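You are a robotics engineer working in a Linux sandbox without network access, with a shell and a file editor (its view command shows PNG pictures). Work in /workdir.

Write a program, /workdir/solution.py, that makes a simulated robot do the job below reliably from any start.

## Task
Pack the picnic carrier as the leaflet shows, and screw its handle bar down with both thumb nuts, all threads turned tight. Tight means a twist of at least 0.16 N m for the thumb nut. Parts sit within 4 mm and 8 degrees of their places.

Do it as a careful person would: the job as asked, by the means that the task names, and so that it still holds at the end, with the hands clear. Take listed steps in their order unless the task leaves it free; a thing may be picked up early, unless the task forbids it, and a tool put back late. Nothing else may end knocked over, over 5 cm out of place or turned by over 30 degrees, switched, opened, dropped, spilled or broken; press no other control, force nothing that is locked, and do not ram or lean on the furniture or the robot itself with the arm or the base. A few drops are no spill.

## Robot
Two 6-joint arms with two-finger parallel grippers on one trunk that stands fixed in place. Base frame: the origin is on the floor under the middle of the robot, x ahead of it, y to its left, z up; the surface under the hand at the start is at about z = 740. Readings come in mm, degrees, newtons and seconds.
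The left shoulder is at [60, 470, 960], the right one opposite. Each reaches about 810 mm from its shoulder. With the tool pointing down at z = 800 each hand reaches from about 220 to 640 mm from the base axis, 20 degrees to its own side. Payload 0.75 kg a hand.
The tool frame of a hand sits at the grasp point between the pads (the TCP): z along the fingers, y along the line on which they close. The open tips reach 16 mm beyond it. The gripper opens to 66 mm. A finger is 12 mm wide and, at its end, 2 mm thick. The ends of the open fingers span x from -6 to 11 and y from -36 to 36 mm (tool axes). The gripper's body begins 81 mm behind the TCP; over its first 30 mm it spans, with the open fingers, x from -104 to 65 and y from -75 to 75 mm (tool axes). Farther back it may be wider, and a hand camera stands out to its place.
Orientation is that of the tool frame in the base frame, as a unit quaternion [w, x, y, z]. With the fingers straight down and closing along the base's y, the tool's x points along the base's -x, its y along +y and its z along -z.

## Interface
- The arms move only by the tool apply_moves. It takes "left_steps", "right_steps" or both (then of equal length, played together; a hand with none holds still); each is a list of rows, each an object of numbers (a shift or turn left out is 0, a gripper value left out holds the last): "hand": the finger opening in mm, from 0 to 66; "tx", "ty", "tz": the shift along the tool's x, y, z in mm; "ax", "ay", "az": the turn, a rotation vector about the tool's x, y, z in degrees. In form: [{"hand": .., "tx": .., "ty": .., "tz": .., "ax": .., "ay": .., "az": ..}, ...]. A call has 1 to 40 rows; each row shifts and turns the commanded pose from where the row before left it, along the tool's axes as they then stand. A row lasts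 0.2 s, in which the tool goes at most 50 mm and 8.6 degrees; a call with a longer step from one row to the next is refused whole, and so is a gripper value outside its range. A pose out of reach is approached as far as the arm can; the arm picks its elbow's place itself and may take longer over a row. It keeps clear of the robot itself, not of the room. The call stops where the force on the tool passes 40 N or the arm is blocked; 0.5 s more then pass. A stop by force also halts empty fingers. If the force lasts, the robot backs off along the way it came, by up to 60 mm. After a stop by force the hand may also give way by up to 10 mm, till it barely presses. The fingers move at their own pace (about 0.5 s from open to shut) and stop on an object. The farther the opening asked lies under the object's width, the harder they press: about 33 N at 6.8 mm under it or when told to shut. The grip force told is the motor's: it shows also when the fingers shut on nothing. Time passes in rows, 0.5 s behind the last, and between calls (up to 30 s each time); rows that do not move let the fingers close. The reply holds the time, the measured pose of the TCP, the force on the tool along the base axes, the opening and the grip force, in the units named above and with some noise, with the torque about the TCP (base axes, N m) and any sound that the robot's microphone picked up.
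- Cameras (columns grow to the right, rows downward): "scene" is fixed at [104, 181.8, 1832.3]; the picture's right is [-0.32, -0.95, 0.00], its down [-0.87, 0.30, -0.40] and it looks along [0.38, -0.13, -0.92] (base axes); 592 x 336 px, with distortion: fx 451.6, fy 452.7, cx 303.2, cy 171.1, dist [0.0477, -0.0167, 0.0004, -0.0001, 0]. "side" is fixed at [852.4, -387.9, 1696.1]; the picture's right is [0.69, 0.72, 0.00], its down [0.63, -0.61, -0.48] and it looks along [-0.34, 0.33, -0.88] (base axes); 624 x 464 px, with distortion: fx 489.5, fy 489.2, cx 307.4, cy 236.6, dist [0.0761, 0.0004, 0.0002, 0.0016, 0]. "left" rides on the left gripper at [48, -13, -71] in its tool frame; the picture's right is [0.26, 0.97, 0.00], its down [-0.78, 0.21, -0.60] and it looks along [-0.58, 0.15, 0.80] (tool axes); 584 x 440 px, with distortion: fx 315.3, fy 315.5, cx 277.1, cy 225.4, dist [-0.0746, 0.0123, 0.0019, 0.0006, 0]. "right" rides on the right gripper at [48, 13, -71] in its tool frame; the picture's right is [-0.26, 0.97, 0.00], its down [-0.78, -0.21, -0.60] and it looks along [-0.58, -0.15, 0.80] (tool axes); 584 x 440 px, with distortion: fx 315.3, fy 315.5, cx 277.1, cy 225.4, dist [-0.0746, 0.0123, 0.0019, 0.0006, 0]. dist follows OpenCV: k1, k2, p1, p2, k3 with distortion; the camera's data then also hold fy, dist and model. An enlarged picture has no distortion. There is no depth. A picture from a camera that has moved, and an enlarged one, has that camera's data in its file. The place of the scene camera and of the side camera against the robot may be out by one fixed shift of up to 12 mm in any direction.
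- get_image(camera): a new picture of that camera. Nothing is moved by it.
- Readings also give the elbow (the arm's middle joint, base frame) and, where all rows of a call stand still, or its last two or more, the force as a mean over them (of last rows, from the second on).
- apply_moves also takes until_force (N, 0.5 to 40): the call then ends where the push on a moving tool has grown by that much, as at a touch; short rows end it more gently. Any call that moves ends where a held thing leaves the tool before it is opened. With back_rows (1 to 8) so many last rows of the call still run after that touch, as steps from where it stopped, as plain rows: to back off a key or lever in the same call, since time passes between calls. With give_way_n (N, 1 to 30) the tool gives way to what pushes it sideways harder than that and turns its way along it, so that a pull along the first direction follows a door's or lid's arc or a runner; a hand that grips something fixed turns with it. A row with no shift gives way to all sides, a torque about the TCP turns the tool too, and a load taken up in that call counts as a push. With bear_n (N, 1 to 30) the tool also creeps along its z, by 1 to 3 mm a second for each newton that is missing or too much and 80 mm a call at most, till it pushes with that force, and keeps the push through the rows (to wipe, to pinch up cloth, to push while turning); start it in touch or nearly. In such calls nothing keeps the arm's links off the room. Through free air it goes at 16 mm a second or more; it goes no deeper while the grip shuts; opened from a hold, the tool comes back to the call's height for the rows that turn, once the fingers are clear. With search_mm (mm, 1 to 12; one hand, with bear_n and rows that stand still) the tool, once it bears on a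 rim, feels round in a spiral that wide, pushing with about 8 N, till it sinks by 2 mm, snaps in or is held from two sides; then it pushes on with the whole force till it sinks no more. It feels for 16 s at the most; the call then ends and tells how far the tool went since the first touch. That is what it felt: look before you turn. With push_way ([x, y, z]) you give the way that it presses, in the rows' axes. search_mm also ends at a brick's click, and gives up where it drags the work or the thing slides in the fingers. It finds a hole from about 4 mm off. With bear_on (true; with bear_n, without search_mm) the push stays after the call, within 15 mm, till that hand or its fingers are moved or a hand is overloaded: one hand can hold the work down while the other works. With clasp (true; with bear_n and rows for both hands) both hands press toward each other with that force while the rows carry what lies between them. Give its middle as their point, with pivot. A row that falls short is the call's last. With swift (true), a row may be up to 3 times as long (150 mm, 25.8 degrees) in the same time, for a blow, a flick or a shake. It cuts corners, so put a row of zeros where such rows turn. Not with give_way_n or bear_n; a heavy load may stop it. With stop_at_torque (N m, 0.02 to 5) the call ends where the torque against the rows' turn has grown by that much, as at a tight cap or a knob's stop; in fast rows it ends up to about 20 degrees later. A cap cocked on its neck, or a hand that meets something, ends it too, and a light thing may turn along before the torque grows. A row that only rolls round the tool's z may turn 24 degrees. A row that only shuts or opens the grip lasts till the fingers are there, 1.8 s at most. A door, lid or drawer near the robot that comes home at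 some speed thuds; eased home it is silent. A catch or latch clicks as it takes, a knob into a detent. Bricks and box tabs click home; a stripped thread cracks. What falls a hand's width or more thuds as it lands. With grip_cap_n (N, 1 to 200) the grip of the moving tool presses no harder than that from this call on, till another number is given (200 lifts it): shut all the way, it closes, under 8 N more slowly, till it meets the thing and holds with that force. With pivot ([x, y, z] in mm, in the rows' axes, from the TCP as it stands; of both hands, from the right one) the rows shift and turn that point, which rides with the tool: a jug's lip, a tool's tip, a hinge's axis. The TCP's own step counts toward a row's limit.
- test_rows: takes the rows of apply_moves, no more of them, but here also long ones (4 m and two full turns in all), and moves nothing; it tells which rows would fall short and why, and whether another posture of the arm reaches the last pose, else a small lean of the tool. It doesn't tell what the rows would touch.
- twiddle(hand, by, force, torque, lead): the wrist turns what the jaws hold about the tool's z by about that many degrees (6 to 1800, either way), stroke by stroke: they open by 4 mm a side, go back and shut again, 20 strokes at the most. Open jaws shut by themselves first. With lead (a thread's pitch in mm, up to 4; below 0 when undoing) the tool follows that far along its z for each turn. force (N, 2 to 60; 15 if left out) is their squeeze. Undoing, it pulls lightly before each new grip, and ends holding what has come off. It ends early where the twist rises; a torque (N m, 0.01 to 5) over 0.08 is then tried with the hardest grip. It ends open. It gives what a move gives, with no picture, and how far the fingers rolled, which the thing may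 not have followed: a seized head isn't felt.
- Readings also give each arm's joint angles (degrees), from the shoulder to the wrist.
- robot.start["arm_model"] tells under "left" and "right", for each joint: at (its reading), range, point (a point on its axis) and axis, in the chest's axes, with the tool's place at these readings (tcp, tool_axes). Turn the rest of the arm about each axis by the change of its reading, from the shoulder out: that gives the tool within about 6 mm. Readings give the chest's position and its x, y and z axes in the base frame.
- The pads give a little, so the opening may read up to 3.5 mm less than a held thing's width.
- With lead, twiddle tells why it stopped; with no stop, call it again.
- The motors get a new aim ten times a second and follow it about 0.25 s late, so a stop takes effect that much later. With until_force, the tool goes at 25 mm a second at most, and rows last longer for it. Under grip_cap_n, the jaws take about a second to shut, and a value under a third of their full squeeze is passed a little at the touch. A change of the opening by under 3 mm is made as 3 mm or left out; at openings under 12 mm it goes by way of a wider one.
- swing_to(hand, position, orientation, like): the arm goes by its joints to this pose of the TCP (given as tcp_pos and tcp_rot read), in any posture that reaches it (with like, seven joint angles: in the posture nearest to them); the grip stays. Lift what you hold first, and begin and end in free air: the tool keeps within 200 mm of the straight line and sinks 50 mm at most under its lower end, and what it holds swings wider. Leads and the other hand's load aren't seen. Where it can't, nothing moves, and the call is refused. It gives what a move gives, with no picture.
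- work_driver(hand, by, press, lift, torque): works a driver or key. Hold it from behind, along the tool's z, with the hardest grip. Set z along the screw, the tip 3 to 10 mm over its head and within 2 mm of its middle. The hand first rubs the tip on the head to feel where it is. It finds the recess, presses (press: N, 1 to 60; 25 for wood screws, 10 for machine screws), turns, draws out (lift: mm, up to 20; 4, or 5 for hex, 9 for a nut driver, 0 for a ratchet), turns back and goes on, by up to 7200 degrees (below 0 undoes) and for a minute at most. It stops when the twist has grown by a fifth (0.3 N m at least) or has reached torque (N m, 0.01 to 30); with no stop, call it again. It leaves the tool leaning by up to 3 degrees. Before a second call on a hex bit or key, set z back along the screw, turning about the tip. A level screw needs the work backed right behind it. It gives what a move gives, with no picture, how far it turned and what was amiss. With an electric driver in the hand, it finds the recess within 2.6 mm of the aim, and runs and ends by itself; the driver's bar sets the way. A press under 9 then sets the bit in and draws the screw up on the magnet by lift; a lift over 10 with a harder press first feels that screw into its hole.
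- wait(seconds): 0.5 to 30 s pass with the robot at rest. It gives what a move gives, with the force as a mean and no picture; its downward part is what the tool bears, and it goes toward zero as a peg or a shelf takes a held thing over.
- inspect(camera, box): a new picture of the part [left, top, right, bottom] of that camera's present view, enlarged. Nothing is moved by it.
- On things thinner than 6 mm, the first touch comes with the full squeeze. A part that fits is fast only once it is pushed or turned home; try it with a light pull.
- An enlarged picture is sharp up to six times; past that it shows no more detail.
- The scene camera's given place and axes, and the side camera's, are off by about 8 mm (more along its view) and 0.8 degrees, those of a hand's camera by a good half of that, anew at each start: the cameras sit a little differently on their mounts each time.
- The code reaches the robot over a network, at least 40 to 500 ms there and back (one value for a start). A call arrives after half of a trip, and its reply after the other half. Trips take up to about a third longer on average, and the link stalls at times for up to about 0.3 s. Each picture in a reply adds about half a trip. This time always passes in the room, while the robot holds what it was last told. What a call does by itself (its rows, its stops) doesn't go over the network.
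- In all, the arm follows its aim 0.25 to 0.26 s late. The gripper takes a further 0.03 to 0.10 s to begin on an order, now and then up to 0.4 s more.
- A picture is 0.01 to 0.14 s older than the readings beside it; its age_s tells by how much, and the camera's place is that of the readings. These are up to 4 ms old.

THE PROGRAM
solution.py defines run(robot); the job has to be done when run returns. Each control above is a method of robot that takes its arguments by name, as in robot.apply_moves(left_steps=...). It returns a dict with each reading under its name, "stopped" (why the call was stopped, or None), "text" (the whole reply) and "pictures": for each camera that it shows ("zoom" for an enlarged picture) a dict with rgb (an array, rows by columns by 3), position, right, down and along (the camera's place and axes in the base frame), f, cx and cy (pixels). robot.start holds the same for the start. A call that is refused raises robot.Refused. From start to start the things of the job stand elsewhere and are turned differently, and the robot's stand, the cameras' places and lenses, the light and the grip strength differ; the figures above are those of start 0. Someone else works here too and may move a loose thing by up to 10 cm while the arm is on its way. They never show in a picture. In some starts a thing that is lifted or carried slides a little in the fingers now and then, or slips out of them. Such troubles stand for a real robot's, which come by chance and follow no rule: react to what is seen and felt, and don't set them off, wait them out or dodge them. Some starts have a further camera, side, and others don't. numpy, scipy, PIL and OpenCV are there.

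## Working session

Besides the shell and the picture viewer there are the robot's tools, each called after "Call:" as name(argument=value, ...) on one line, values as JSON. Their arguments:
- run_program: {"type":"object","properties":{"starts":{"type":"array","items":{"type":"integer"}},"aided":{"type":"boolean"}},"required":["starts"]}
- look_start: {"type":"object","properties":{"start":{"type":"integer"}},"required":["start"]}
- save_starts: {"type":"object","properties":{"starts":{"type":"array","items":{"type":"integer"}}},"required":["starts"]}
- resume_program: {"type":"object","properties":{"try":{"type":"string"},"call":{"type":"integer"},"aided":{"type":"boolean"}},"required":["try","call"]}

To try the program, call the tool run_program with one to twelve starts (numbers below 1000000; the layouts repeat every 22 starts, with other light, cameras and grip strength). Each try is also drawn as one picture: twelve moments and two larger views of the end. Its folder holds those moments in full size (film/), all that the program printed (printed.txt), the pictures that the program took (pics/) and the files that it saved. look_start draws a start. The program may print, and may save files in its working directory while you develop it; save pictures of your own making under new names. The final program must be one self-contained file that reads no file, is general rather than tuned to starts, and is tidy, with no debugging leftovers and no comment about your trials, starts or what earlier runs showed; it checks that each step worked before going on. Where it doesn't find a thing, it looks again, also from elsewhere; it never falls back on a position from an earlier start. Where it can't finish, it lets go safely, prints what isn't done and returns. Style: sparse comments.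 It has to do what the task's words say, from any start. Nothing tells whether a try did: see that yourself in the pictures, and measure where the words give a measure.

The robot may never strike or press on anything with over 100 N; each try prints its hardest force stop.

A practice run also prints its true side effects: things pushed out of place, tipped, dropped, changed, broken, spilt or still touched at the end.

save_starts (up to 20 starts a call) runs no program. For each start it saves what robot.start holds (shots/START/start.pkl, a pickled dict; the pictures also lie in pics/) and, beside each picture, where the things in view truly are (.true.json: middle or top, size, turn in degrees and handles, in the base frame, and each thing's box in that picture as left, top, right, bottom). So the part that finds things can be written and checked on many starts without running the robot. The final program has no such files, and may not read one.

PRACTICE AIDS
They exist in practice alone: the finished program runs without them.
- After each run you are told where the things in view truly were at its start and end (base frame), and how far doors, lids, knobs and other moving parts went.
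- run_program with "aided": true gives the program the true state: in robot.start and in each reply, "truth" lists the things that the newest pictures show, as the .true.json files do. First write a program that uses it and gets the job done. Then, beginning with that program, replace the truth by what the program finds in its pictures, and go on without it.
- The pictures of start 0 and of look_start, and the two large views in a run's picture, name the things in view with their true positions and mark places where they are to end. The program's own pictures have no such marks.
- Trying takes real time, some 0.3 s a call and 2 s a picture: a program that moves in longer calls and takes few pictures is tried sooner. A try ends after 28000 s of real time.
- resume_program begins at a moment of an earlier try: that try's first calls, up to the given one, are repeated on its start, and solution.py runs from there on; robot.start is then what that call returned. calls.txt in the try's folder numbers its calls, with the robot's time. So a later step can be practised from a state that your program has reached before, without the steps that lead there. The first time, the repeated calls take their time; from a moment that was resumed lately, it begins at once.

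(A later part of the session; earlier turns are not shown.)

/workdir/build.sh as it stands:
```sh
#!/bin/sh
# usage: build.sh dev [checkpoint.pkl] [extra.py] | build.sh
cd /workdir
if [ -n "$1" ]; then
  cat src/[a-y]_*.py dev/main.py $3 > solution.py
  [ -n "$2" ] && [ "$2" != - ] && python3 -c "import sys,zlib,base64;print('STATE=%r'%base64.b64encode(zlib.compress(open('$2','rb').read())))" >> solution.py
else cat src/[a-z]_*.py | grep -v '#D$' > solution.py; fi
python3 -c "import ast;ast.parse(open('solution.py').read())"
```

```bash
cd /workdir && ./build.sh && wc solution.py && sed -n 1,360p solution.py
```

```text
  2233  14608 113938 solution.py
"""Pack the picnic carrier and screw its handle bar down."""
import collections
import contextlib
import copy
import functools
import itertools

import cv2
import numpy as np
from scipy.linalg import block_diag
from scipy.ndimage import gaussian_filter1d, maximum_filter
from scipy.spatial import ConvexHull, cKDTree
from scipy.spatial.transform import Rotation

X, Y, Z = np.eye(3)
norm = np.linalg.norm


def turn(v):
    return Rotation.from_rotvec(np.radians(v)).as_matrix()


def turn_of(R):
    return np.degrees(Rotation.from_matrix(R).as_rotvec())


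def pose(p=(0, 0, 0), R=None):
    T = np.eye(4)
    T[:3, 3] = p
    if R is not None:
        T[:3, :3] = R
    return T


def level(p, yaw=0.0):
    return pose(p, turn(Z * yaw))


def inv(T):
    return pose(-T[:3, :3].T @ T[:3, 3], T[:3, :3].T)


def put(T, P):
    return np.asarray(P, float) @ T[:3, :3].T + T[:3, 3]


def shifted(T, d):
    return pose(T[:3, 3] + d, T[:3, :3])


def nudged(T, x):
    """T shifted by x[:3] and turned about its own origin by x[3:], in the parent's axes."""
    return pose(T[:3, 3] + x[:3], turn(x[3:]) @ T[:3, :3])


def offset(A, B):
    """The nudge that takes B to A."""
    return np.concatenate([A[..., :3, 3] - B[:3, 3], turn_of(A[..., :3, :3] @ B[:3, :3].T)], -1)


def yaw_of(T):
    return np.degrees(np.arctan2(T[1, 0] - T[0, 1], T[0, 0] + T[1, 1]))


def tilt_of(T):
    return np.degrees(np.arccos(np.clip(T[2, 2], -1, 1)))


def wrap(a, period=360.0):
    return (a + period / 2) % period - period / 2


def unit(v):
    return v / (norm(v, axis=-1, keepdims=True) + 1e-12)


class Block:
    """A convex solid."""

    def __init__(self, corners):
        self.corners = np.array(corners, float)
        hull = ConvexHull(self.corners)
        eq = hull.equations
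        self.planes = eq[np.unique(eq.round(4), axis=0, return_index=True)[1]]
        self.sides = []
        for f, others in enumerate(hull.neighbors):
            for g in others:
                if g > f and eq[f, :3] @ eq[g, :3] < 0.9999:
                    i, j = sorted(set(hull.simplices[f]) & set(hull.simplices[g]))
                    self.sides.append((i, j, eq[f, :3], eq[g, :3]))
        self.sides.sort(key=lambda side: side[:2])

    def edges(self, eye, step):
        for i, j, m, n in self.sides:
            a, b = self.corners[i], self.corners[j]
            facing = (m @ (eye - a) > 0, n @ (eye - a) > 0)
            if any(facing):
                count = max(1, int(norm(b - a) / step))
                s = (np.arange(count)[:, None] + 0.5) / count
                yield a + s * (b - a), np.tile(unit(b - a), (count, 1)), not all(facing)

    def span(self, P, D, margin):
        """Where the rays (P, D) enter and leave this solid grown by margin."""
        height = P @ self.planes[:, :3].T + self.planes[:, 3] - margin
        rate = D @ self.planes[:, :3].T
        t = -height / np.where(np.abs(rate) < 1e-9, 1e-9, rate)
        return np.where(rate <= -1e-9, t, 0).max(1).clip(0), np.where(rate > -1e-9, t, np.inf).min(1)

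    def hit(self, P, D, margin):
        enter, leave = self.span(P, D, margin)
        return np.where(enter < leave, enter, np.inf)


def box(x0, x1, y0, y1, z0, z1):
    return Block(list(itertools.product((x0, x1), (y0, y1), (z0, z1))))


class Lathe:
    """A surface of revolution: a profile of (radius, height), run with the solid to its left."""

    def __init__(self, profile, at=None):
        self.profile = np.array(profile, float)
        self.at = np.eye(4) if at is None else at
        self.back = inv(self.at)
        run = unit(np.diff(self.profile, axis=0))
        self.normals = np.c_[run[:, 1], -run[:, 0]]
        self.corners = put(self.at, [(r * np.cos(a), r * np.sin(a), z) for r, z in self.profile
                                     for a in np.arange(16) * np.pi / 8])

    def edges(self, eye, step):
        e, R = put(self.back, eye), self.at[:3, :3]
        reach, bearing = np.hypot(e[0], e[1]), np.arctan2(e[1], e[0])
        for k, (r, z) in enumerate(self.profile):
            pair = self.normals[[k - 1, k % len(self.normals)]]
            if r < 0.1 or k == len(self.normals):
                continue
            count = max(10, int(2 * np.pi * r / step))
            a = bearing + (np.arange(count) + 0.5) * 2 * np.pi / count
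            facing = pair[:, :1] * (reach * np.cos(a - bearing) - r) + pair[:, 1:] * (e[2] - z) > 0
            P = np.c_[r * np.cos(a), r * np.sin(a), np.full(count, z)]
            T = np.c_[-np.sin(a), np.cos(a), np.zeros(count)]
            rim = facing[0] != facing[1]
            yield put(self.at, P[rim]), T[rim] @ R.T, True
            if pair[0] @ pair[1] < 0.85:
                yield put(self.at, P[facing.all(0)]), T[facing.all(0)] @ R.T, False
        for (r0, z0), (r1, z1), (nr, nz) in zip(self.profile, self.profile[1:], self.normals):
            c = (nr * r0 - nz * (e[2] - z0)) / (nr * reach + 1e-12)
            if nr < 0.05 or abs(c) >= 1:
                continue
            count = max(1, int(np.hypot(r1 - r0, z1 - z0) / step))
            s = (np.arange(count)[:, None] + 0.5) / count
            for a in (bearing + np.arccos(c), bearing - np.arccos(c)):
                p = put(self.at, [r0 * np.cos(a), r0 * np.sin(a), z0])
                q = put(self.at, [r1 * np.cos(a), r1 * np.sin(a), z1])
                yield p + s * (q - p), np.tile(unit(q - p), (count, 1)), True

    def hit(self, P, D, margin):
        P, D = put(self.back, P), D @ self.at[:3, :3]
        nr, nz = self.normals.T
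        (r0, z0), (r1, z1) = ((e + margin * self.normals).T for e in (self.profile[:-1], self.profile[1:]))
        z1 = np.where(np.abs(z1 - z0) < 1e-3, z0 - 1e-3 * nz, z1)
        slope = (r1 - r0) / (z1 - z0)
        u, v = r0 + slope * (P[:, 2:] - z0), slope * D[:, 2:]
        a = (D[:, :2] ** 2).sum(1, keepdims=True) - v * v
        b = (P[:, :2] * D[:, :2]).sum(1, keepdims=True) - u * v
        c = (P[:, :2] ** 2).sum(1, keepdims=True) - u * u
        root = np.sqrt(np.maximum(b * b - a * c, 0))
        best = np.full(len(P), np.inf)
        for t in ((-b + root) / (a + 1e-12), (-b - root) / (a + 1e-12)):
            z = P[:, 2:] + t * D[:, 2:]
            good = (root > 0) & (t > 0) & ((z - z0) * (z - z1) <= 0)
            best = np.minimum(best, np.where(good, t, np.inf).min(1))
        return best


TABLE = 740.0
DESK = np.array([[200.0, -640.0], [800.0, 700.0]])
ON_TABLE, ADRIFT = np.array([15, 15, 0.6, 0.15, 0.15, 8]), np.array([15, 15, 15, 10, 10, 10])
SQUARE, POST, POST_TOP, STUD_TOP, BASE = -47.15, 119.3, 172.4, 192.0, 12.0


class Shape:
    """Solids that move as one. Glossy sides mirror what they stand on, so edges at the heights in `mute` are not used."""

    def __init__(self, solids, mute=(), period=0, contrast=8):
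        self.solids, self.mute, self.period, self.contrast = solids, mute, period, contrast
        self.corners = np.vstack([solid.corners for solid in solids])

    def edges(self, eye, step):
        out = []
        for k, solid in enumerate(self.solids):
            for P, D, rim in solid.edges(eye, step):
                out.append(np.c_[P, D, np.full(len(P), rim), np.full(len(P), k)])
        out = np.vstack(out)
        for k, z in self.mute:
            out = out[~(np.isin(out[:, 7], k) & (np.abs(out[:, 2] - z) < 0.1))]
        return out[:, :3], out[:, 3:6], out[:, 6] > 0

    def hit(self, P, D, margin):
        return np.min([solid.hit(P, D, margin) for solid in self.solids], 0)


class Group:
    """Several shapes, each at its pose."""

    def __init__(self, members):
        self.members, self.contrast = members, members[0][0].contrast

    def edges(self, eye, step):
        found = [(T, *shape.edges(put(inv(T), eye), step)) for shape, T in self.members]
        return (np.vstack([put(T, P) for T, P, _, _ in found]), np.vstack([D @ T[:3, :3].T for T, _, D, _ in found]),
                np.concatenate([rim for *_, rim in found]))

    def hit(self, P, D, margin):
        return np.min([shape.hit(put(inv(T), P), D @ T[:3, :3], margin) for shape, T in self.members], 0)


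def walls(x, outer, inner, z0, z1):
    return [box(x - outer, x + outer, inner, outer, z0, z1), box(x - outer, x + outer, -outer, -inner, z0, z1),
            box(x - outer, x - inner, -inner, inner, z0, z1), box(x + inner, x + outer, -inner, inner, z0, z1)]


def ring(x, y, inner, outer, z0, z1):
    return Lathe([(inner, z0), (outer, z0), (outer, z1), (inner, z1), (inner, z0)], pose((x, y, 0)))


def frame_shape():
    solids = [box(-127, 127, -68, 68, 0, BASE)] + walls(SQUARE, 55.25, 50, BASE, 18.2)
    solids += [ring(47, y, 22.9, 27.25, BASE, 29.3) for y in (33.06, -33.06)] + [ring(91, 0, 14.65, 18.4, BASE, 29.3)]
    for x in (POST, -POST):
        stud = [(0, POST_TOP), (2.9, POST_TOP), (2.9, STUD_TOP - 0.8), (2.1, STUD_TOP), (0, STUD_TOP)]
        solids += [box(x - 5.4, x + 5.4, -17.7, 17.7, BASE, POST_TOP), Lathe(stud, pose((x, 0, 0)))]
    return Shape(solids, [(0, 0), (range(1, 12), BASE), ((9, 11), POST_TOP)], 360)


def bar_shape():
    solids = [box(-131.15, 131.15, -17.8, 17.8, 0, 10.5), Lathe([(5.4, -40), (5.4, 40)], pose((0, 0, 43.3), turn(Y * 90)))]
    for side in (1, -1):
        solids += [ring(side * POST, 0, 3.6, 3.7, 10.5, 10.52),
                   Lathe([(0, 10.5), (7.8, 10.5), (7.8, 13.6), (5.4, 13.6), (5.4, 33)], pose((side * 50.15, 0, 0)))]
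    return Shape(solids, [((3, 5), 10.5)], 180)


@functools.lru_cache(None)
def finger_shape(gap):
    rows = [(16, -1.7, 8.3, -0.1, 1.7), (-29, -17.6, 17.3, 4.4, 21.8), (-43, -23, 25, 5.5, 25), (-56, -29, 28, 6, 26),
            (-66, -24, 24, 6, 26)]
    return Shape([Block([(x, side * (gap / 2 + y), z) for z, x0, x1, y0, y1 in part for x in (x0, x1) for y in (y0, y1)])
                  for part in (rows[:2], rows[1:]) for side in (1, -1)])


class Tips(Shape):
    """The outline of the fingers' ends."""

    def __init__(self, gap):
        super().__init__(finger_shape(gap).solids[:2])

    def edges(self, eye, step):
        P, D, rim = super().edges(eye, step)
        keep = rim & (P[:, 2] > -12)
        return P[keep], D[keep], rim[keep]


SHAPES = {
    'frame': frame_shape(),
    'tier': Shape(walls(0, 54.93, 50.17, 4.6, 46) + [box(-50.17, 50.17, -50.17, 50.17, 4.6, 8.2)], period=90),
    'divider': Shape([box(-48.86, 48.86, -1.94, 1.94, 0, 31), box(-1.94, 1.94, -48.86, 48.86, 0, 31)], [((0, 1), 0)], 90),
    'lid': Shape([box(-54.9, 54.9, -54.9, 54.9, 4, 10), Lathe([(0, 10), (10.7, 10), (12.07, 26.7), (10.6, 29), (0, 29)])],
                 [(1, 10)], 90),
    'shaker': Shape([Lathe([(0, 0), (14.06, 0), (14.06, 69.7), (12.6, 71.5), (0, 71.5)]),
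                     Lathe([(0, 71.5), (3.7, 71.5), (4.9, 80), (0, 80)])], contrast=5),
    'flask': Shape([Lathe([(0, 0), (20.5, 0), (22, 2), (22, 74.6), (19.07, 85.5), (12.4, 94.3), (12.4, 106), (0, 106)]),
                    Lathe([(0, 106), (12.75, 106), (12.75, 112.6), (10.6, 116), (0, 116)])]),
    'cup': Shape([Lathe([(0, 20), (14, 20), (18.5, 0), (21.54, 0), (19.05, 19.8), (16, 25), (12, 26), (12, 29), (0, 29)])]),
    'bar': bar_shape(),
    'nut': Shape([Lathe([(0, 9), (3, 9), (3, 0), (9.5, 0), (9.5, 2.6), (13.5, 5.4), (13.5, 14.9), (12.5, 16), (0, 16)])]),
    'leaflet': Shape([Block([(y + d, x, z) for x in (-210, 210) for y, z in ((-96.5, 0), (56.5, 265)) for d in (0, 1)])],
                     period=360),
}


# How a part may lie when it has fallen over: its turn from upright, and its turn about its own axis.
FALLEN = {'flask': [(90, 0)], 'shaker': [(90, 0)], 'cup': [(97.2, 0), (180, 0)], 'nut': [(90, 0), (180, 0)],
          'bar': [(111, 90)], 'tier': [(90, 0)], 'divider': [(90, 45)]}


def touching(kind, R):
    return pose(-Z * (SHAPES[kind].corners @ R[2]).min(), R)


def stances(kind):
    """The poses in which a thing may rest on the plane z = 0, upright first."""
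    return [np.eye(4)] + [touching(kind, turn(Y * tilt) @ turn(Z * spun)) for tilt, spun in FALLEN.get(kind, ())]


def resting(kind, T):
    """The pose at rest on the table that is nearest to T."""
    S = min(stances(kind), key=lambda S: abs(tilt_of(S) - tilt_of(T)))
    yaw = np.degrees(np.arctan2(T[1, 2], T[0, 2])) if abs(S[2, 2]) < 0.5 else yaw_of(T) * (S[2, 2] > 0)
    return level((*T[:2, 3], TABLE), yaw) @ S


def aground(kind, T):
    rest = resting(kind, T)
    return T[2, 3] < rest[2, 3] + 3 and norm(T[:3, 2] - rest[:3, 2]) < 0.09


def circle(r, z, count, x=0.0, y=0.0):
    return [(x + r * np.cos(a), y + r * np.sin(a), z) for a in np.arange(count) * 2 * np.pi / count]


def square(half, z, x=0.0):
    return [(x + a, b, z) for t in (-0.55 * half, 0.55 * half) for a, b in ((half, t), (-half, t), (t, half), (t, -half))]


# Log brightness, red over green and blue over green, against the table's wood, and how much each varies; also in glare.
WOOD = np.array([5.0, 0.16, -0.3])
COLOURS = {
    'red': [((-0.75, 0.78, 0.03), (0.4, 0.32, 0.17)), ((-0.3, 0.3, 0.2), (0.3, 0.15, 0.12)), ((-1.7, 0.9, -0.1), (0.4, 0.3, 0.1))],
    'black': [((-1.25, -0.04, 0.16), (0.45, 0.13, 0.16)), ((-0.5, -0.12, 0.27), (0.35, 0.08, 0.09)),
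              ((-0.3, -0.24, 0.48), (0.25, 0.07, 0.1))],
    'green': [((-0.35, -0.42, -0.26), (0.5, 0.15, 0.3))], 'pink': [((-0.05, 0.27, 0.33), (0.45, 0.17, 0.11))],
    'white': [((0.35, -0.13, 0.22), (0.35, 0.08, 0.1))], 'gold': [((-0.85, 0.15, -0.9), (0.4, 0.1, 0.33))],
    'grey': [((-0.43, 0, 0.02), (0.22, 0.07, 0.1)), ((-0.28, -0.11, 0.2), (0.28, 0.06, 0.09))],
    'cork': [((-0.12, 0.06, -0.12), (0.22, 0.05, 0.07))],
    'straw': [((-0.2, 0.03, -0.13), (0.28, 0.06, 0.09))], 'paper': [((0.15, -0.08, 0.17), (0.35, 0.08, 0.1))],
}

MARKS = {
    'frame': {'red': square(52.6, 18.2, SQUARE) + circle(25, 29.3, 4, 47, 33) + circle(25, 29.3, 4, 47, -33),
              'black': circle(30, BASE, 4, SQUARE) + [(x, y, BASE) for x in (-115, -50, 15, 105) for y in (-62, 62)]},
    'divider': {'red': circle(15, 31, 4) + circle(30, 31, 4) + circle(44, 31, 4)},
    'lid': {'black': circle(24, 10, 6) + square(49, 10), 'red': circle(5, 29, 3)},
    'shaker': {'red': circle(1.5, 78, 3), 'straw': circle(8, 40, 4) + circle(9, 66, 4)},
    'flask': {'grey': circle(14, 30, 4) + circle(16, 68, 4), 'cork': circle(6, 113, 3)},
    'cup': {'red': circle(7, 26, 3) + circle(15.5, 18, 6)},
    'bar': {'black': [(x, y, 10.5) for x in (-110, -75, 75, 110) for y in (-10, 10)], 'gold': [(x, 0, 47) for x in (-30, 0, 30)]},
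    'nut': {'gold': circle(8, 13, 5)},
    'leaflet': {'paper': [(-97 + 153 * s, x, 265 * s) for s in (0.03, 0.3, 0.6, 0.85) for x in (-203, -105, 105, 203)]},
    **{colour + ' tier': {colour: square(52.5, 46) + square(35, 8.2)} for colour in ('green', 'white', 'pink')},
}

# The leaflet's steps: the parts and their seats in the frame's axes.
STEPS = [('green tier', [(SQUARE, 0, 14.7)]), ('divider', [(SQUARE, 0, 23.0)]), ('white tier', [(SQUARE, 0, 57.0)]),
         ('pink tier', [(SQUARE, 0, 99.1)]), ('lid', [(SQUARE, 0, 141.2)]), ('shaker', [(91, 0, 14.0)]),
         ('flask', [(47, 33.06, 14.0), (47, -33.06, 14.0)]), ('cup', [(47, 33.06, 110.0), (47, -33.06, 110.0)]),
         ('bar', [(0, 0, POST_TOP)]), ('nut', [(POST, 0, POST_TOP + 10.5), (-POST, 0, POST_TOP + 10.5)])]

# How far above its seat a part enters and is let go, how far it is first tried, and its wiggle at the first and at later tries.
Fitting = collections.namedtuple('Fitting', 'depth early probe sways twist')
FITS = {'tier': Fitting(4.2, 0, 6, (0.8, 1.2), 0.8), 'divider': Fitting(38, 0, 6, (0.5, 0.8), 0), 'lid': Fitting(4, 0, 6, (0.8, 1.2), 0.8),
        'shaker': Fitting(15.3, 7, 6, (1, 1.5), 0), 'flask': Fitting(15.3, 0, 6, (0.8, 1.2), 0), 'cup': Fitting(19, 0, 12, (0, 0), 0),
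        'bar': Fitting(19.6, 0, 10, (0, 2.5), 1.3), 'nut': Fitting(9.1, 4, 0, (0, 0), 0)}
SHALLOW = ('tier', 'lid')
RELEASE, REGRIP = 9, 5


class View:
    """A picture, its lens, its camera's pose T and the bodies (shape, pose, margin) known to stand in it."""
```

```bash
cd /workdir && sed -n 360,900p solution.py
```

```text
    def __init__(self, picture, T=None, bodies=()):
        u, _, v = np.linalg.svd(np.c_[picture['right'], picture['down'], picture['along']])
        self.told = pose(picture['position'], u @ v)
        self.T, self.bodies = self.told if T is None else T, list(bodies)
        self.rgb = picture['rgb'].astype(np.float32)
        self.size = np.array(self.rgb.shape[1::-1])
        self.f = np.array([picture['f'], picture.get('fy', picture['f'])])
        self.middle, self.lens = np.array([picture['cx'], picture['cy']]), picture.get('dist', np.zeros(5))

    def pixels(self, P):
        Q = put(inv(self.T), P)
        x, y = (np.where(Q[..., 2] > 10, Q[..., k] / np.maximum(Q[..., 2], 10), 9) for k in (0, 1))
        k1, k2, p1, p2 = self.lens[:4]
        r = np.minimum(x * x + y * y, 2.5)
        k = 1 + k1 * r + k2 * r * r
        bent = np.stack([x * k + 2 * p1 * x * y + p2 * (r + 2 * x * x), y * k + p1 * (r + 2 * y * y) + 2 * p2 * x * y], -1)
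        return self.middle + self.f * bent

    def inside(self, uv, border=3):
        return ((uv > border) & (uv < self.size - 1 - border)).all(-1)

    def box_round(self, P):
        """A part of the picture, in its own proportions, that holds the points."""
        uv = self.pixels(P)
        size = self.size * np.clip((np.ptp(uv, axis=0) / self.size).max(), 1 / 6, 1)
        corner = np.clip((uv.min(0) + uv.max(0) - size) / 2, 0, self.size - size)
        return np.r_[corner, corner + size]

    def colours(self, uv):
        uv = np.float32(uv)
        return cv2.remap(self.rgb, uv[..., 0], uv[..., 1], cv2.INTER_LINEAR, borderMode=cv2.BORDER_REPLICATE)

    def unhidden(self, P, bodies):
        eye, clear = self.T[:3, 3], np.ones(len(P), bool)
        D, far = unit(eye - P), norm(eye - P, axis=1)
        for shape, T, margin in bodies:
            if clear.any():
                clear[clear] = shape.hit(put(inv(T), (P + 0.3 * D)[clear]), D[clear] @ T[:3, :3], margin) > far[clear]
        return clear

    def outline(self, shape, T, spacing=4.0):
        """Points and directions, in the shape's axes, of the edges that would show, spread evenly over the picture."""
        eye = put(inv(T), self.T[:3, 3])
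        P, D, rim = shape.edges(eye, max(0.8, spacing * norm(eye) / self.f[0]))
        uv = self.pixels(put(T, P))
        keep = np.flatnonzero(self.inside(uv))
        keep = keep[self.unhidden(put(T, P[keep]), [(shape, T, -0.15)] + self.bodies)]
        keep = keep[np.unique(uv[keep] // (0.6 * spacing) @ [1, 1e4], return_index=True)[1]]
        return P[keep], D[keep], rim[keep]

    def across(self, T, P, D):
        uv = self.pixels(put(T, P))
        along = unit(self.pixels(put(T, P + 0.05 * D)) - uv)
        return uv, np.c_[-along[:, 1], along[:, 0]]

    def slopes(self, uv, n, reach):
        """The colour's rate of change on lines across the edges, every half pixel."""
        s, along = np.arange(-reach, reach + 0.01, 0.5), np.c_[n[:, 1], -n[:, 0]]
        line = sum(self.colours((uv + k * along)[:, None] + s[:, None] * n[:, None]) for k in (-1.5, 0, 1.5)) / 3
        return s, 2 * norm(gaussian_filter1d(line, 1.4, axis=1, order=1), axis=2)

    def nearest_edges(self, uv, n, reach, contrast):
        s, g = self.slopes(uv, n, reach + 2)
        mid = g[:, 1:-1]
        merit = np.where((mid > g[:, 2:]) & (mid >= g[:, :-2]), mid / (mid + 10), 0) * np.exp(-1.28 * (s[1:-1] / reach) ** 2)
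        i, k = np.arange(len(g)), merit.argmax(1)
        a, b, c = g[i, k], g[i, k + 1], g[i, k + 2]
        return s[k + 1] + 0.25 * (a - c) / np.minimum(a - 2 * b + c, -1e-6), np.where(merit[i, k] > 0, b * b / (b * b + contrast ** 2), 0)

    def rates(self, T, P, uv, n):
        """How the edges move across themselves as T is nudged."""
        W = put(T, P)
        moves = list(np.eye(3)) + [np.cross(axis, W - T[:3, 3]) * np.pi / 180 for axis in np.eye(3)]
        return np.array([((self.pixels(W + 1e-3 * d) - uv) * n).sum(1) * 1e3 for d in moves]).T


def photograph(robot, camera, box=None):
    if box is None:
        return View(robot.get_image(camera=camera)['pictures'][camera])
    return View(robot.inspect(camera=camera, box=[int(b) for b in box])['pictures']['zoom'])


WIDE = (16, 12, 8, 6, 4, 3, 2, 2, 2)


class Fit:
    """A pose found by laying a shape's edges on those of one or more pictures."""

    def __init__(self, sights, T, doubt, prior=None, reaches=(8, 6, 4, 3, 2, 2)):
        prior, contrast = T if prior is None else prior, sights[0][1].contrast
        trust = np.diag(1 / np.square(doubt)) if np.ndim(doubt) == 1 else np.linalg.inv(doubt)
        self.T, self.score, self.count, self.information, self.doubt = T, 0.0, 0, np.zeros((6, 6)), np.linalg.inv(trust)
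        for k, reach in enumerate(reaches):
            if k % 3 == 0:
                edges = [(view, *view.outline(shape, T)[:2]) for view, shape in sights]
                edges = [e for e in edges if len(e[1])]
            if sum(len(e[1]) for e in edges) < 10:
                return
            found = []
            for view, P, D in edges:
                uv, n = view.across(T, P, D)
                found.append(np.c_[view.rates(T, P, uv, n), np.transpose(view.nearest_edges(uv, n, reach, contrast))])
            found = np.vstack(found)
            J, miss, strength, x = found[:, :6], found[:, 6], found[:, 7], np.zeros(6)
            for _ in range(4):
                w = 0.2 * strength / (1 + ((miss - J @ x) / (reach / 4)) ** 2) ** 2
                self.information = J.T @ (J * w[:, None])
                x = np.linalg.solve(self.information + trust, J.T @ (w * miss) - trust @ offset(T, prior))
            T = nudged(T, x)
        self.T, self.count = T, len(miss)
        self.score = float(np.mean(strength * np.exp(-((miss - J @ x) ** 2))))
        self.doubt = np.linalg.inv(self.information + trust)


def slide(view, shape, T, radius, axes, count=1):
    """The best shifts of T within the radius (mm) in the plane of two axes."""
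    P, D, _ = view.outline(shape, T, 6)
    if len(P) < 10:
        return []
    uv, n = view.across(T, P, D)
    rate = view.rates(T, P, uv, n)[:, :3] @ np.transpose(axes)
    step = max(1.5 / np.percentile(norm(rate, axis=1), 90), radius / 40)
    s = np.arange(-(radius // step), radius // step + 1) * step
    grid = np.stack(np.meshgrid(s, s), -1)
    moved = rate @ grid.reshape(-1, 2).T
    where, g = view.slopes(uv, n, np.ceil(np.abs(moved).max()) + 1)
    g = gaussian_filter1d(g / (g + 10), 2, axis=1)
    merit = np.take_along_axis(g, np.round(2 * (moved - where[0])).astype(int), 1).mean(0).reshape(grid.shape[:2])
    merit *= 1 - 0.1 * (norm(grid, axis=2) / radius) ** 2
    peaks = np.argwhere(merit == maximum_filter(merit, 5))
    peaks = sorted(peaks, key=lambda p: -merit[p[0], p[1]])[:count]
    return [(merit[i, j], shifted(T, grid[i, j] @ axes)) for i, j in peaks]


def locate(view, shape, T, radius, doubt, yaws=(0,), axes=(X, Y), tries=2):
    """The best fit near T."""
    starts = [s for yaw in yaws for s in slide(view, shape, nudged(T, np.r_[0, 0, 0, Z * yaw]), radius, np.array(axes), tries)]
    starts = [s[1] for s in sorted(starts, key=lambda s: -s[0])[:tries]] or [T]
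    return max((Fit([(view, shape)], start, doubt) for start in starts), key=lambda fit: fit.score)


def mosaic(wide, views):
    """Enlarged parts of a wide view as one view, exposed alike."""
    whole, f = copy.copy(views[0]), views[0].f[0]
    whole.middle = np.max([view.middle * f / view.f for view in views], 0)
    whole.size = (whole.middle + np.max([(view.size - view.middle) * f / view.f for view in views], 0)).astype(int) - 1
    whole.rgb = np.zeros((*whole.size[::-1], 3), np.float32)
    for view in views:
        k, uv = f / view.f[0], np.mgrid[0.1:0.9:20j, 0.1:0.9:20j].T * view.size
        rays = put(wide.T, 1e3 * np.dstack([(uv - view.middle) / view.f, np.ones((20, 20))]))
        gain = np.float32(np.median((wide.colours(wide.pixels(rays)) + 1) / (view.colours(uv) + 1), (0, 1)))
        cv2.warpAffine(view.rgb * gain, np.c_[k * np.eye(2), whole.middle - k * view.middle], tuple(whole.size), whole.rgb,
                       borderMode=cv2.BORDER_TRANSPARENT)
    return whole


def grid(low, high, step):
    """Points on the table."""
    return np.mgrid[low[0]:high[0]:step, low[1]:high[1]:step, TABLE:TABLE + 1].reshape(3, -1).T


def tones(rgb):
    L = np.log(rgb + 8)
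    return np.stack([L.mean(-1), L[..., 0] - L[..., 1], L[..., 2] - L[..., 1]], -1)


def sample(image, uv, outside):
    u, v = np.moveaxis(np.round(uv).astype(int), -1, 0)
    inside = (u >= 0) & (u < image.shape[1]) & (v >= 0) & (v < image.shape[0])
    return np.where(inside, image[v * inside, u * inside] / 255, outside)


class Finder:
    """Looks for things in a view by their colours and edges."""

    def __init__(self, view):
        self.view, self.maps = view, {}
        P = grid(*DESK, 10)
        P = P[view.inside(view.pixels(P))]
        u, v = view.pixels(P[view.unhidden(P, view.bodies)]).astype(int).T
        seen = tones(view.rgb[v, u])
        self.wood = np.median(np.vstack([WOOD] * 5 + [seen[(np.abs(seen - WOOD) < [0.7, 0.15, 0.2]).all(1)]]), 0)

    def likeness(self, colour, rgb):
        seen = tones(rgb) - np.float32(self.wood)
        return np.max([weight * np.exp(-0.25 * (((seen - middle) / spread) ** 2).sum(-1))
                       for weight, (middle, spread) in zip((1, 0.7, 0.7), np.float32(COLOURS[colour]))], 0)

    def paint(self, thing, T):
        """How well the colours agree with the thing standing at T."""
        agree = []
        for colour, P in thing.marks.items():
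            P = put(T, P)
            P = P[self.view.inside(self.view.pixels(P))]
            P = P[self.view.unhidden(P, self.view.bodies)]
            if len(P):
                agree.append(self.likeness(colour, self.view.colours(self.view.pixels(P)[None])[0]).mean())
        return np.mean(agree) if agree else 0.0

    def map(self, key, slack):
        """Where a colour, or an edge across one of six directions, shows within slack pixels."""
        if (key, slack) not in self.maps:
            rgb = cv2.GaussianBlur(self.view.rgb, None, 0.9)
            if key in COLOURS:
                merit = np.vstack([self.likeness(key, strip) for strip in np.array_split(rgb, 16)])
            else:
                c, s = np.cos(key * np.pi / 6), np.sin(key * np.pi / 6)
                across, along = (norm(cv2.filter2D(rgb, -1, np.array([[0, -y, 0], [-x, 0, x], [0, y, 0]]) / 2), axis=2)
                                 for x, y in ((c, s), (-s, c)))
                merit = np.maximum(across - along, 0)
                merit /= merit + 6
            merit = cv2.GaussianBlur(cv2.dilate(merit, np.ones((2 * slack + 1,) * 2)), None, 0.3 + slack / 2)
            self.maps[key, slack] = np.uint8(merit * 255 + 0.5)
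        return self.maps[key, slack]

    def candidates(self, thing, stance, low, high, yaws=None, ground=None):
        """Rough poses in this stance, each with its likeness, on the table or at the heights that ground tells."""
        if yaws is None and abs(stance[2, 2]) > 0.5:
            yaws = np.arange(0, thing.shape.period or 1, 6 if thing.shape.period == 90 else 4)
        view, radius = self.view, max(thing.radius, stance[0, 2] * thing.height / 2)
        step = np.clip(radius / 12, 2.5, 9)
        spots = grid(low, high, step)
        if ground:
            spots[:, 2] = ground(spots)
        spots = spots[view.inside(view.pixels(spots), -0.1 * view.size[0])]
        if not len(spots):
            return []
        slack = int(round(0.6 * step * view.f[0] / np.median(norm(spots - view.T[:3, 3], axis=1))))
        found = []
        for yaw in range(0, 360, 10) if yaws is None else yaws:
            T = level((0, 0, 0), yaw) @ stance
            paint = np.mean([sample(self.map(colour, slack), view.pixels(spots[:, None] + put(T, P)), 0.4).mean(1)
                             for colour, P in thing.marks.items()], 0)
            found.append(np.c_[spots, np.full(len(spots), yaw), paint][paint > 0.45])
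        found = np.vstack(found)
        found = found[found[:, 4] > 0.7 * found[:, 4].max(initial=0)]
        cells = np.unique(np.c_[found[:, :2] // 90, found[:, 3]], axis=0, return_inverse=True)[1].ravel()
        for cell in range(cells.max(initial=-1) + 1):
            rows = found[cells == cell]
            middle = rows[:, :3].mean(0)
            T = level(middle, rows[0, 3]) @ stance
            P, D, _ = thing.shape.edges(put(inv(T), view.T[:3, 3]), max(radius / 8, 4))
            keep = view.unhidden(put(T, P), [(thing.shape, T, -0.15)])
            n = view.across(T, P[keep], D[keep])[1]
            ways = np.round(np.arctan2(n[:, 1], n[:, 0]) * 6 / np.pi).astype(int) % 6
            uv = view.pixels(rows[:, None, :3] + put(T, P[keep]) - middle)
            found[cells == cell, 4] *= sum(sample(self.map(k, slack), uv[:, ways == k], 0.3).sum(1) for k in range(6)) / max(len(n), 1)
        best = []
        while len(found) and len(best) < 6:
            row = found[found[:, 4].argmax()]
            best.append((row[4], level(row[:3], row[3]) @ stance))
            found = found[(norm(found[:, :2] - row[:2], axis=1) > radius / 2) | (np.abs(wrap(found[:, 3] - row[3])) > 30)]
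        return best

    def rate(self, thing, fit, expected=False):
        """Give the fit its merit. Where the thing is expected, its edges count even in poor light."""
        bare = copy.copy(self.view)
        bare.bodies, bare.size = [], bare.size * 10
        fit.shown = fit.count / max(len(bare.outline(thing.shape, fit.T)[0]), 1)
        fit.merit = fit.score * max(self.paint(thing, fit.T), 0.5 * expected) * min(fit.shown / 0.6, 1)
        return fit

    def fits(self, thing, starts, doubt):
        fits = [self.rate(thing, Fit([(self.view, thing.shape)], T, doubt, None, WIDE)) for _, T in starts]
        return sorted(fits, key=lambda fit: -fit.merit)

    def find(self, thing, low, high, doubt, yaws=None, allowed=lambda T: True):
        """The best fit of the thing resting on the table, or None."""
        starts = [start for S in stances(thing.kind)[:3 if thing.shaken else 1] for start in self.candidates(thing, S, low, high, yaws)]
        return next((fit for fit in self.fits(thing, starts, doubt) if fit.merit > 0.2 and allowed(fit.T)), None)

    def adrift(self, thing, low, high, ground):
        """Fits of the thing lying anyhow, on others or leaning on them, the best first."""
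        starts = []
        for S in stances(thing.kind):
            ways = range(0, 360, 60) if abs(S[2, 2]) > 0.5 else (90, 270)
            middle = pose(Z * thing.height / 2)
            S = shifted(S, -put(S, middle[:3, 3]) * [1, 1, 0])
            leans = [S] + [S @ middle @ pose(R=turn(22 * spin(2, float(way)) @ X)) @ inv(middle) for way in ways]
            starts += sorted((start for lean in leans for start in self.candidates(thing, lean, low, high, None, ground)),
                             key=lambda start: -start[0])[:16]
        return self.fits(thing, starts, ADRIFT)


def consensus(finders, thing, start):
    """The merit and the pose of a fit in several views at once. Each view is allowed its own small error."""
    T = Fit([(finder.view, thing.shape) for finder in finders], start, ADRIFT, None, WIDE).T
    fits = [finder.rate(thing, Fit([(finder.view, thing.shape)], T, np.full(6, 0.5), None, WIDE[4:])) for finder in finders]
    return sum(fit.merit for fit in fits) / max(sum(min(fit.shown / 0.6, 1) for fit in fits), 2), T


def jiggled(finders, thing, merit, T):
    """A middling consensus may have caught on the wrong edges. Try starts round it, and take a clearly good fit instead."""
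    best, middle, rng = (merit, T), pose(Z * thing.height / 2), np.random.default_rng(0)
    for k in range(80 if 0.1 < merit < 0.3 else 0):
        start = nudged(best[1] @ middle, rng.normal(0, [6, 6, 5, 7, 7, 4]) * (1 + k % 2)) @ inv(middle)
        best = max(best, consensus(finders, thing, start), key=lambda fit: fit[0])
        if best[0] > 0.4:
            break
    return best if best[0] > 0.3 else (merit, T)


def spin(axis, a):
    """Rotation matrices about a coordinate axis for an array of angles."""
    c, s = np.cos(np.radians(a)), np.sin(np.radians(a))
    R = np.zeros(np.shape(a) + (3, 3))
    i, j = (axis + 1) % 3, (axis + 2) % 3
    R[..., axis, axis], R[..., i, i], R[..., j, j], R[..., j, i], R[..., i, j] = 1, c, c, s, -s
    return R


class Chain:
    """Kinematics of one arm: bearing, shoulder, elbow, forearm roll, wrist pitch, tool roll."""
    LOW = np.array([-170, -88, 22, -100, 4, -160.0])
    HIGH = np.array([170, 78, 160, 100, 123, 160.0])

    def __init__(self, model, chest):
        p = np.array(model['point'], float)
        self.shoulder = p[1] + np.round(chest)
        self.upper, self.fore, self.hand = norm(p[3] - p[1]), norm(p[5] - p[3]), norm(model['tcp'] - p[5])

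    def reaches(self, q):
        return ((q >= self.LOW) & (q <= self.HIGH)).all(-1)

    def links(self, q):
        """The poses of the forearm, at the elbow, and of the tool."""
        base = spin(2, q[..., 0])
        F, T = np.zeros((2,) + q.shape[:-1] + (4, 4)) + np.eye(4)
        F[..., :3, :3] = base @ spin(1, q[..., 1] + q[..., 2])
        F[..., :3, 3] = self.shoulder + self.upper * (base @ spin(1, q[..., 1]))[..., 2]
        T[..., :3, :3] = F[..., :3, :3] @ spin(2, q[..., 3]) @ spin(1, q[..., 4]) @ spin(2, q[..., 5])
        T[..., :3, 3] = F[..., :3, 3] + self.fore * F[..., :3, 2] + self.hand * T[..., :3, 2]
        return F, T

    def fk(self, q):
        return self.links(q)[1]

    def ik(self, T):
        d = T[..., :3, 3] - self.hand * T[..., :3, 2] - self.shoulder
        a, b, c = self.upper, self.fore, norm(d, axis=-1)
        bearing = np.degrees(np.arctan2(d[..., 1], d[..., 0]))
        bend = np.arccos(np.clip((c * c - a * a - b * b) / (2 * a * b), -1, 0.96))
        lean = np.degrees(np.arccos(d[..., 2] / c) - np.arctan2(b * np.sin(bend), a + b * np.cos(bend)))
        bend = np.degrees(bend)
        R = np.swapaxes(spin(2, bearing) @ spin(1, lean + bend), -1, -2) @ T[..., :3, :3]
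        wrist = np.degrees([np.arctan2(R[..., 1, 2], R[..., 0, 2]), np.arccos(np.clip(R[..., 2, 2], -1, 1)),
                            np.arctan2(R[..., 2, 1], -R[..., 2, 0])])
        return np.stack([bearing, lean, bend, *wrist], -1)

    def sag(self, q):
        F, T = self.links(q)
        e, w, t = (np.hypot(*(p - self.shoulder)[:2]) for p in (F[:3, 3], put(F, Z * self.fore), T[:3, 3]))
        e *= np.sign(q[1])
        return np.array([0, 1.42e-3 * 0.85 * (e + w + 0.47 * t), 1.67e-3 * (0.85 * w + 0.4 * t - 1.25 * e), 0, 0, 0])


class Trouble(Exception):
    """The job can't go on."""


    """The step in hand has to be planned anew."""


def between(A, B, s):
    return nudged(A, s * offset(B, A))


class Arm(Chain):
    """One arm. Poses are true ones: the joints' zero errors, sag and slack are made up for here."""
    SLACK = np.array([0.28, 0.68, 0.35, 0.05, 0.05, 0.35])

    def __init__(self, robot, side):
        start = robot.start
        super().__init__(start['arm_model'][side], start['chest position'])
        self.robot, self.side, self.both = robot, side, [self]
        self.base, self.zero, self.bias, self.lean = np.eye(4), np.zeros(6), np.zeros(6), np.zeros(6)
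        self.note(start)
        self.told_eye = inv(self.read) @ View(start['pictures'][side]).told
        self.eye, self.levers = self.told_eye, np.zeros((0, 7))
        self.aim, self.load, self.parked = None, None, False

    def note(self, reply):
        w, x, y, z = reply[self.side + '_tcp_rot']
        self.read = pose(reply[self.side + '_tcp_pos'], Rotation.from_quat([x, y, z, w]).as_matrix())
        self.gap, self.twist = reply[self.side + '_finger_gap'], -self.read[:3, 2] @ reply[self.side + '_wrist_torque']
        self.angles = reply[self.side + '_joint angles']

    def call(self, control, **arguments):
        reply = control(**arguments)
        for arm in self.both:
            arm.note(reply)
        if self.load:
            self.load.T = self.T @ self.load.held
        return reply

    def tool(self, q):
        return self.base @ self.fk(q + self.zero)

    def joints(self, T):
        return self.ik(inv(self.base) @ T) - self.zero

    @property
    def q(self):
        return self.ik(self.read)

    @property
    def T(self):
        return self.tool(self.q)

    def look(self, box=None):
        """The camera's told place is the newest reading, once its lever and its fixed shift against the TCP's are taken off."""
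        view = photograph(self.robot, self.side, box)
        place, R = view.told[:3, 3], view.told[:3, :3] @ self.told_eye[:3, :3].T
        self.levers = np.vstack([self.levers, np.c_[R, np.eye(3), place - self.read[:3, 3]]])
        apart = self.levers[-3:, :6] @ np.linalg.lstsq(self.levers[:, :6], self.levers[:, 6], rcond=None)[0]
        self.read = pose(place - apart, R)
        view.joints, view.gap = self.q, self.gap
        return self.hang(view)

    def hang(self, view):
        """Give a view of this hand's camera its pose, by the present calibration."""
        view.tool = self.tool(view.joints)
        view.T, view.bodies = view.tool @ self.eye, [(finger_shape(view.gap), view.tool, 1.0)]
        return view

    def command(self, q):
        return self.fk(q - self.sag(q) + self.bias + self.lean * self.SLACK)

    def restate(self):
        """Set the robot's own aim, which no reading tells and which drifts from the sum of the rows. Only in free air."""
        x, y, z, w = Rotation.from_matrix(self.aim[:3, :3]).as_quat().tolist()
        try:
            return self.call(self.robot.swing_to, hand=self.side, position=self.aim[:3, 3].tolist(),
                             orientation=[w, x, y, z], like=list(self.angles))
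        except self.robot.Refused:
            return None

    def sync(self):
        """Aim at where the arm stands."""
        self.lean = np.zeros(6)
        for _ in range(5):
            self.aim = self.command(np.clip(self.q, self.LOW, self.HIGH))
            if self.restate():
                return
            row = dict(zip(('tx', 'ty', 'tz'), (20 * self.read[2, :3]).tolist()))
            self.call(self.robot.apply_moves, **{self.side + '_steps': [row]})
        raise Trouble(f'the {self.side} arm is stuck')

    def send(self, rows, gap=None, **options):
        """Run the rows. False if a torque limit stopped them; any other stop, or a lost load, is a mishap."""
        if gap is not None:
            rows[0]['hand'] = float(gap)
        self.parked = False
        for k in range(0, len(rows), 40):
            reply, load = self.call(self.robot.apply_moves, **{self.side + '_steps': rows[k:k + 40]}, **options), self.load
            if reply['stopped']:
                self.lean = np.zeros(6)
                self.aim = self.command(self.q)
            if load and self.gap < 0.45 * load.grip.width:
                self.load = None
                load.lose()
                raise Again(f'the {load.name} slipped from the hand')
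            if reply['stopped'] and 'stop_at_torque' in options:
                return False
            if reply['stopped'] or 'out of reach' in reply['text']:
                raise Again(f'the {self.side} arm did not get where it was sent')
        return True

    def play(self, aims, gap=None, **options):
        rows = []
        for aim in aims:
            step = offset(aim, self.aim)
            parts, start = int(max(norm(step[:3]) / 48, norm(step[3:]) / 8.3)) + 1, self.aim
            for k in range(1, parts + 1):
                D, self.aim = inv(self.aim) @ between(start, aim, k / parts), between(start, aim, k / parts)
                rows.append(dict(zip(('tx', 'ty', 'tz', 'ax', 'ay', 'az'), np.r_[D[:3, 3], turn_of(D[:3, :3])].tolist())))
        return self.send(rows, gap, **options)

    def roll(self, angle, step=23.0, **options):
        count = int(np.ceil(abs(angle) / step)) or 1
        self.aim, self.lean[5] = self.aim @ pose(R=turn(Z * angle)), np.sign(angle)
        return self.send([{'az': float(angle) / count} for _ in range(count)], **options)

    def follow(self, path, gap=None, learn=True, **options):
        """Run through joint positions, one a row."""
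        aims, last = [], self.q
        path = np.clip(path, self.LOW - 3, self.HIGH + 3)
        for q in path:
            moving = np.abs(q - last) > 0.04
            self.lean, last = np.where(moving, np.sign(q - last), self.lean), np.where(moving, q, last)
            aims.append(self.command(q))
        self.play(aims, gap, **options)
        if learn:
            self.bias = np.clip(self.bias + 0.5 * np.clip(path[-1] - self.q, -0.7, 0.7), -0.8, 0.8)

    def line(self, T, speed=100.0, start=None):
        """Joint positions along a straight line, with gentle ends."""
        start = self.T if start is None else start
        step = offset(T, start)
        n = int(np.ceil(7.5 * max(norm(step[:3]), 3 * norm(step[3:]), 0.01) / speed))
        s = np.arange(1, n + 1) / n
        return self.joints(np.array([nudged(start, step * k * k * (3 - 2 * k)) for k in s]))

    def move(self, T, speed=100.0, **options):
        self.follow(self.line(T, speed), **options)

    def settle(self, T, within=0.6, point=(0, 0, 0), tries=11):
        """Correct until a point of the tool is where the pose T would have it, asking less with each try."""
        for k in range(tries):
            miss, ease = put(T, point) - put(self.T, point), 1 + 0.2 * k
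            if norm(miss * [1, 1, 0.5]) < within * ease and norm(offset(T, self.T)[3:]) < 0.6 * ease:
                break
            self.follow([self.joints(T)])

    def fingers(self, gap, **options):
        self.play([self.aim] * 2, gap, **options)


MOUNT_DOUBT = np.array([4, 4, 4, 0.45, 0.45, 0.45])
ARM_DOUBT = np.array([1.5, 1.5, 1.5, 3, 3, 3, 2, 2, 1, 0.3, 0.3, 0.1])


def looking(arm, eyes, target, spot=(0, -0.3, 1)):
    """Tool poses whose camera stands at one of the eyes and has the target at spot, a direction in the picture's axes."""
    rolls = spin(2, np.arange(0, 360, 20.0)) @ spin(1, 180.0)
    eyes, R = np.repeat(eyes, len(rolls), 0), np.tile(rolls, (len(eyes), 1, 1))
    have, want = R @ unit(arm.eye[:3, :3] @ spot), unit(target - eyes)
    T = np.tile(np.eye(4), (len(R), 1, 1))
    T[:, :3, :3] = turn(unit(np.cross(have, want)) * np.degrees(np.arccos((have * want).sum(1, keepdims=True).clip(-1, 1)))) @ R
    T[:, :3, 3] = eyes - T[:, :3, :3] @ arm.eye[:3, 3]
    return T


def vantages(arm, target):
    """Joint positions, high over everything, from which the hand's camera has the target in view."""
    eyes = np.array([(x, target[1] + y, z) for x in range(250, 560, 75) for y in range(-300, 301, 75) for z in (1070, 1130)])
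    T = looking(arm, eyes[norm(eyes - target, axis=1) < 430], target)
    q = arm.joints(T)
    return q[arm.reaches(q) & (q[:, 2] > 30) & (np.abs(q[:, 3]) < 45) & (np.abs(q[:, 5]) < 145) & (T[:, 2, 2] < -0.8)
```

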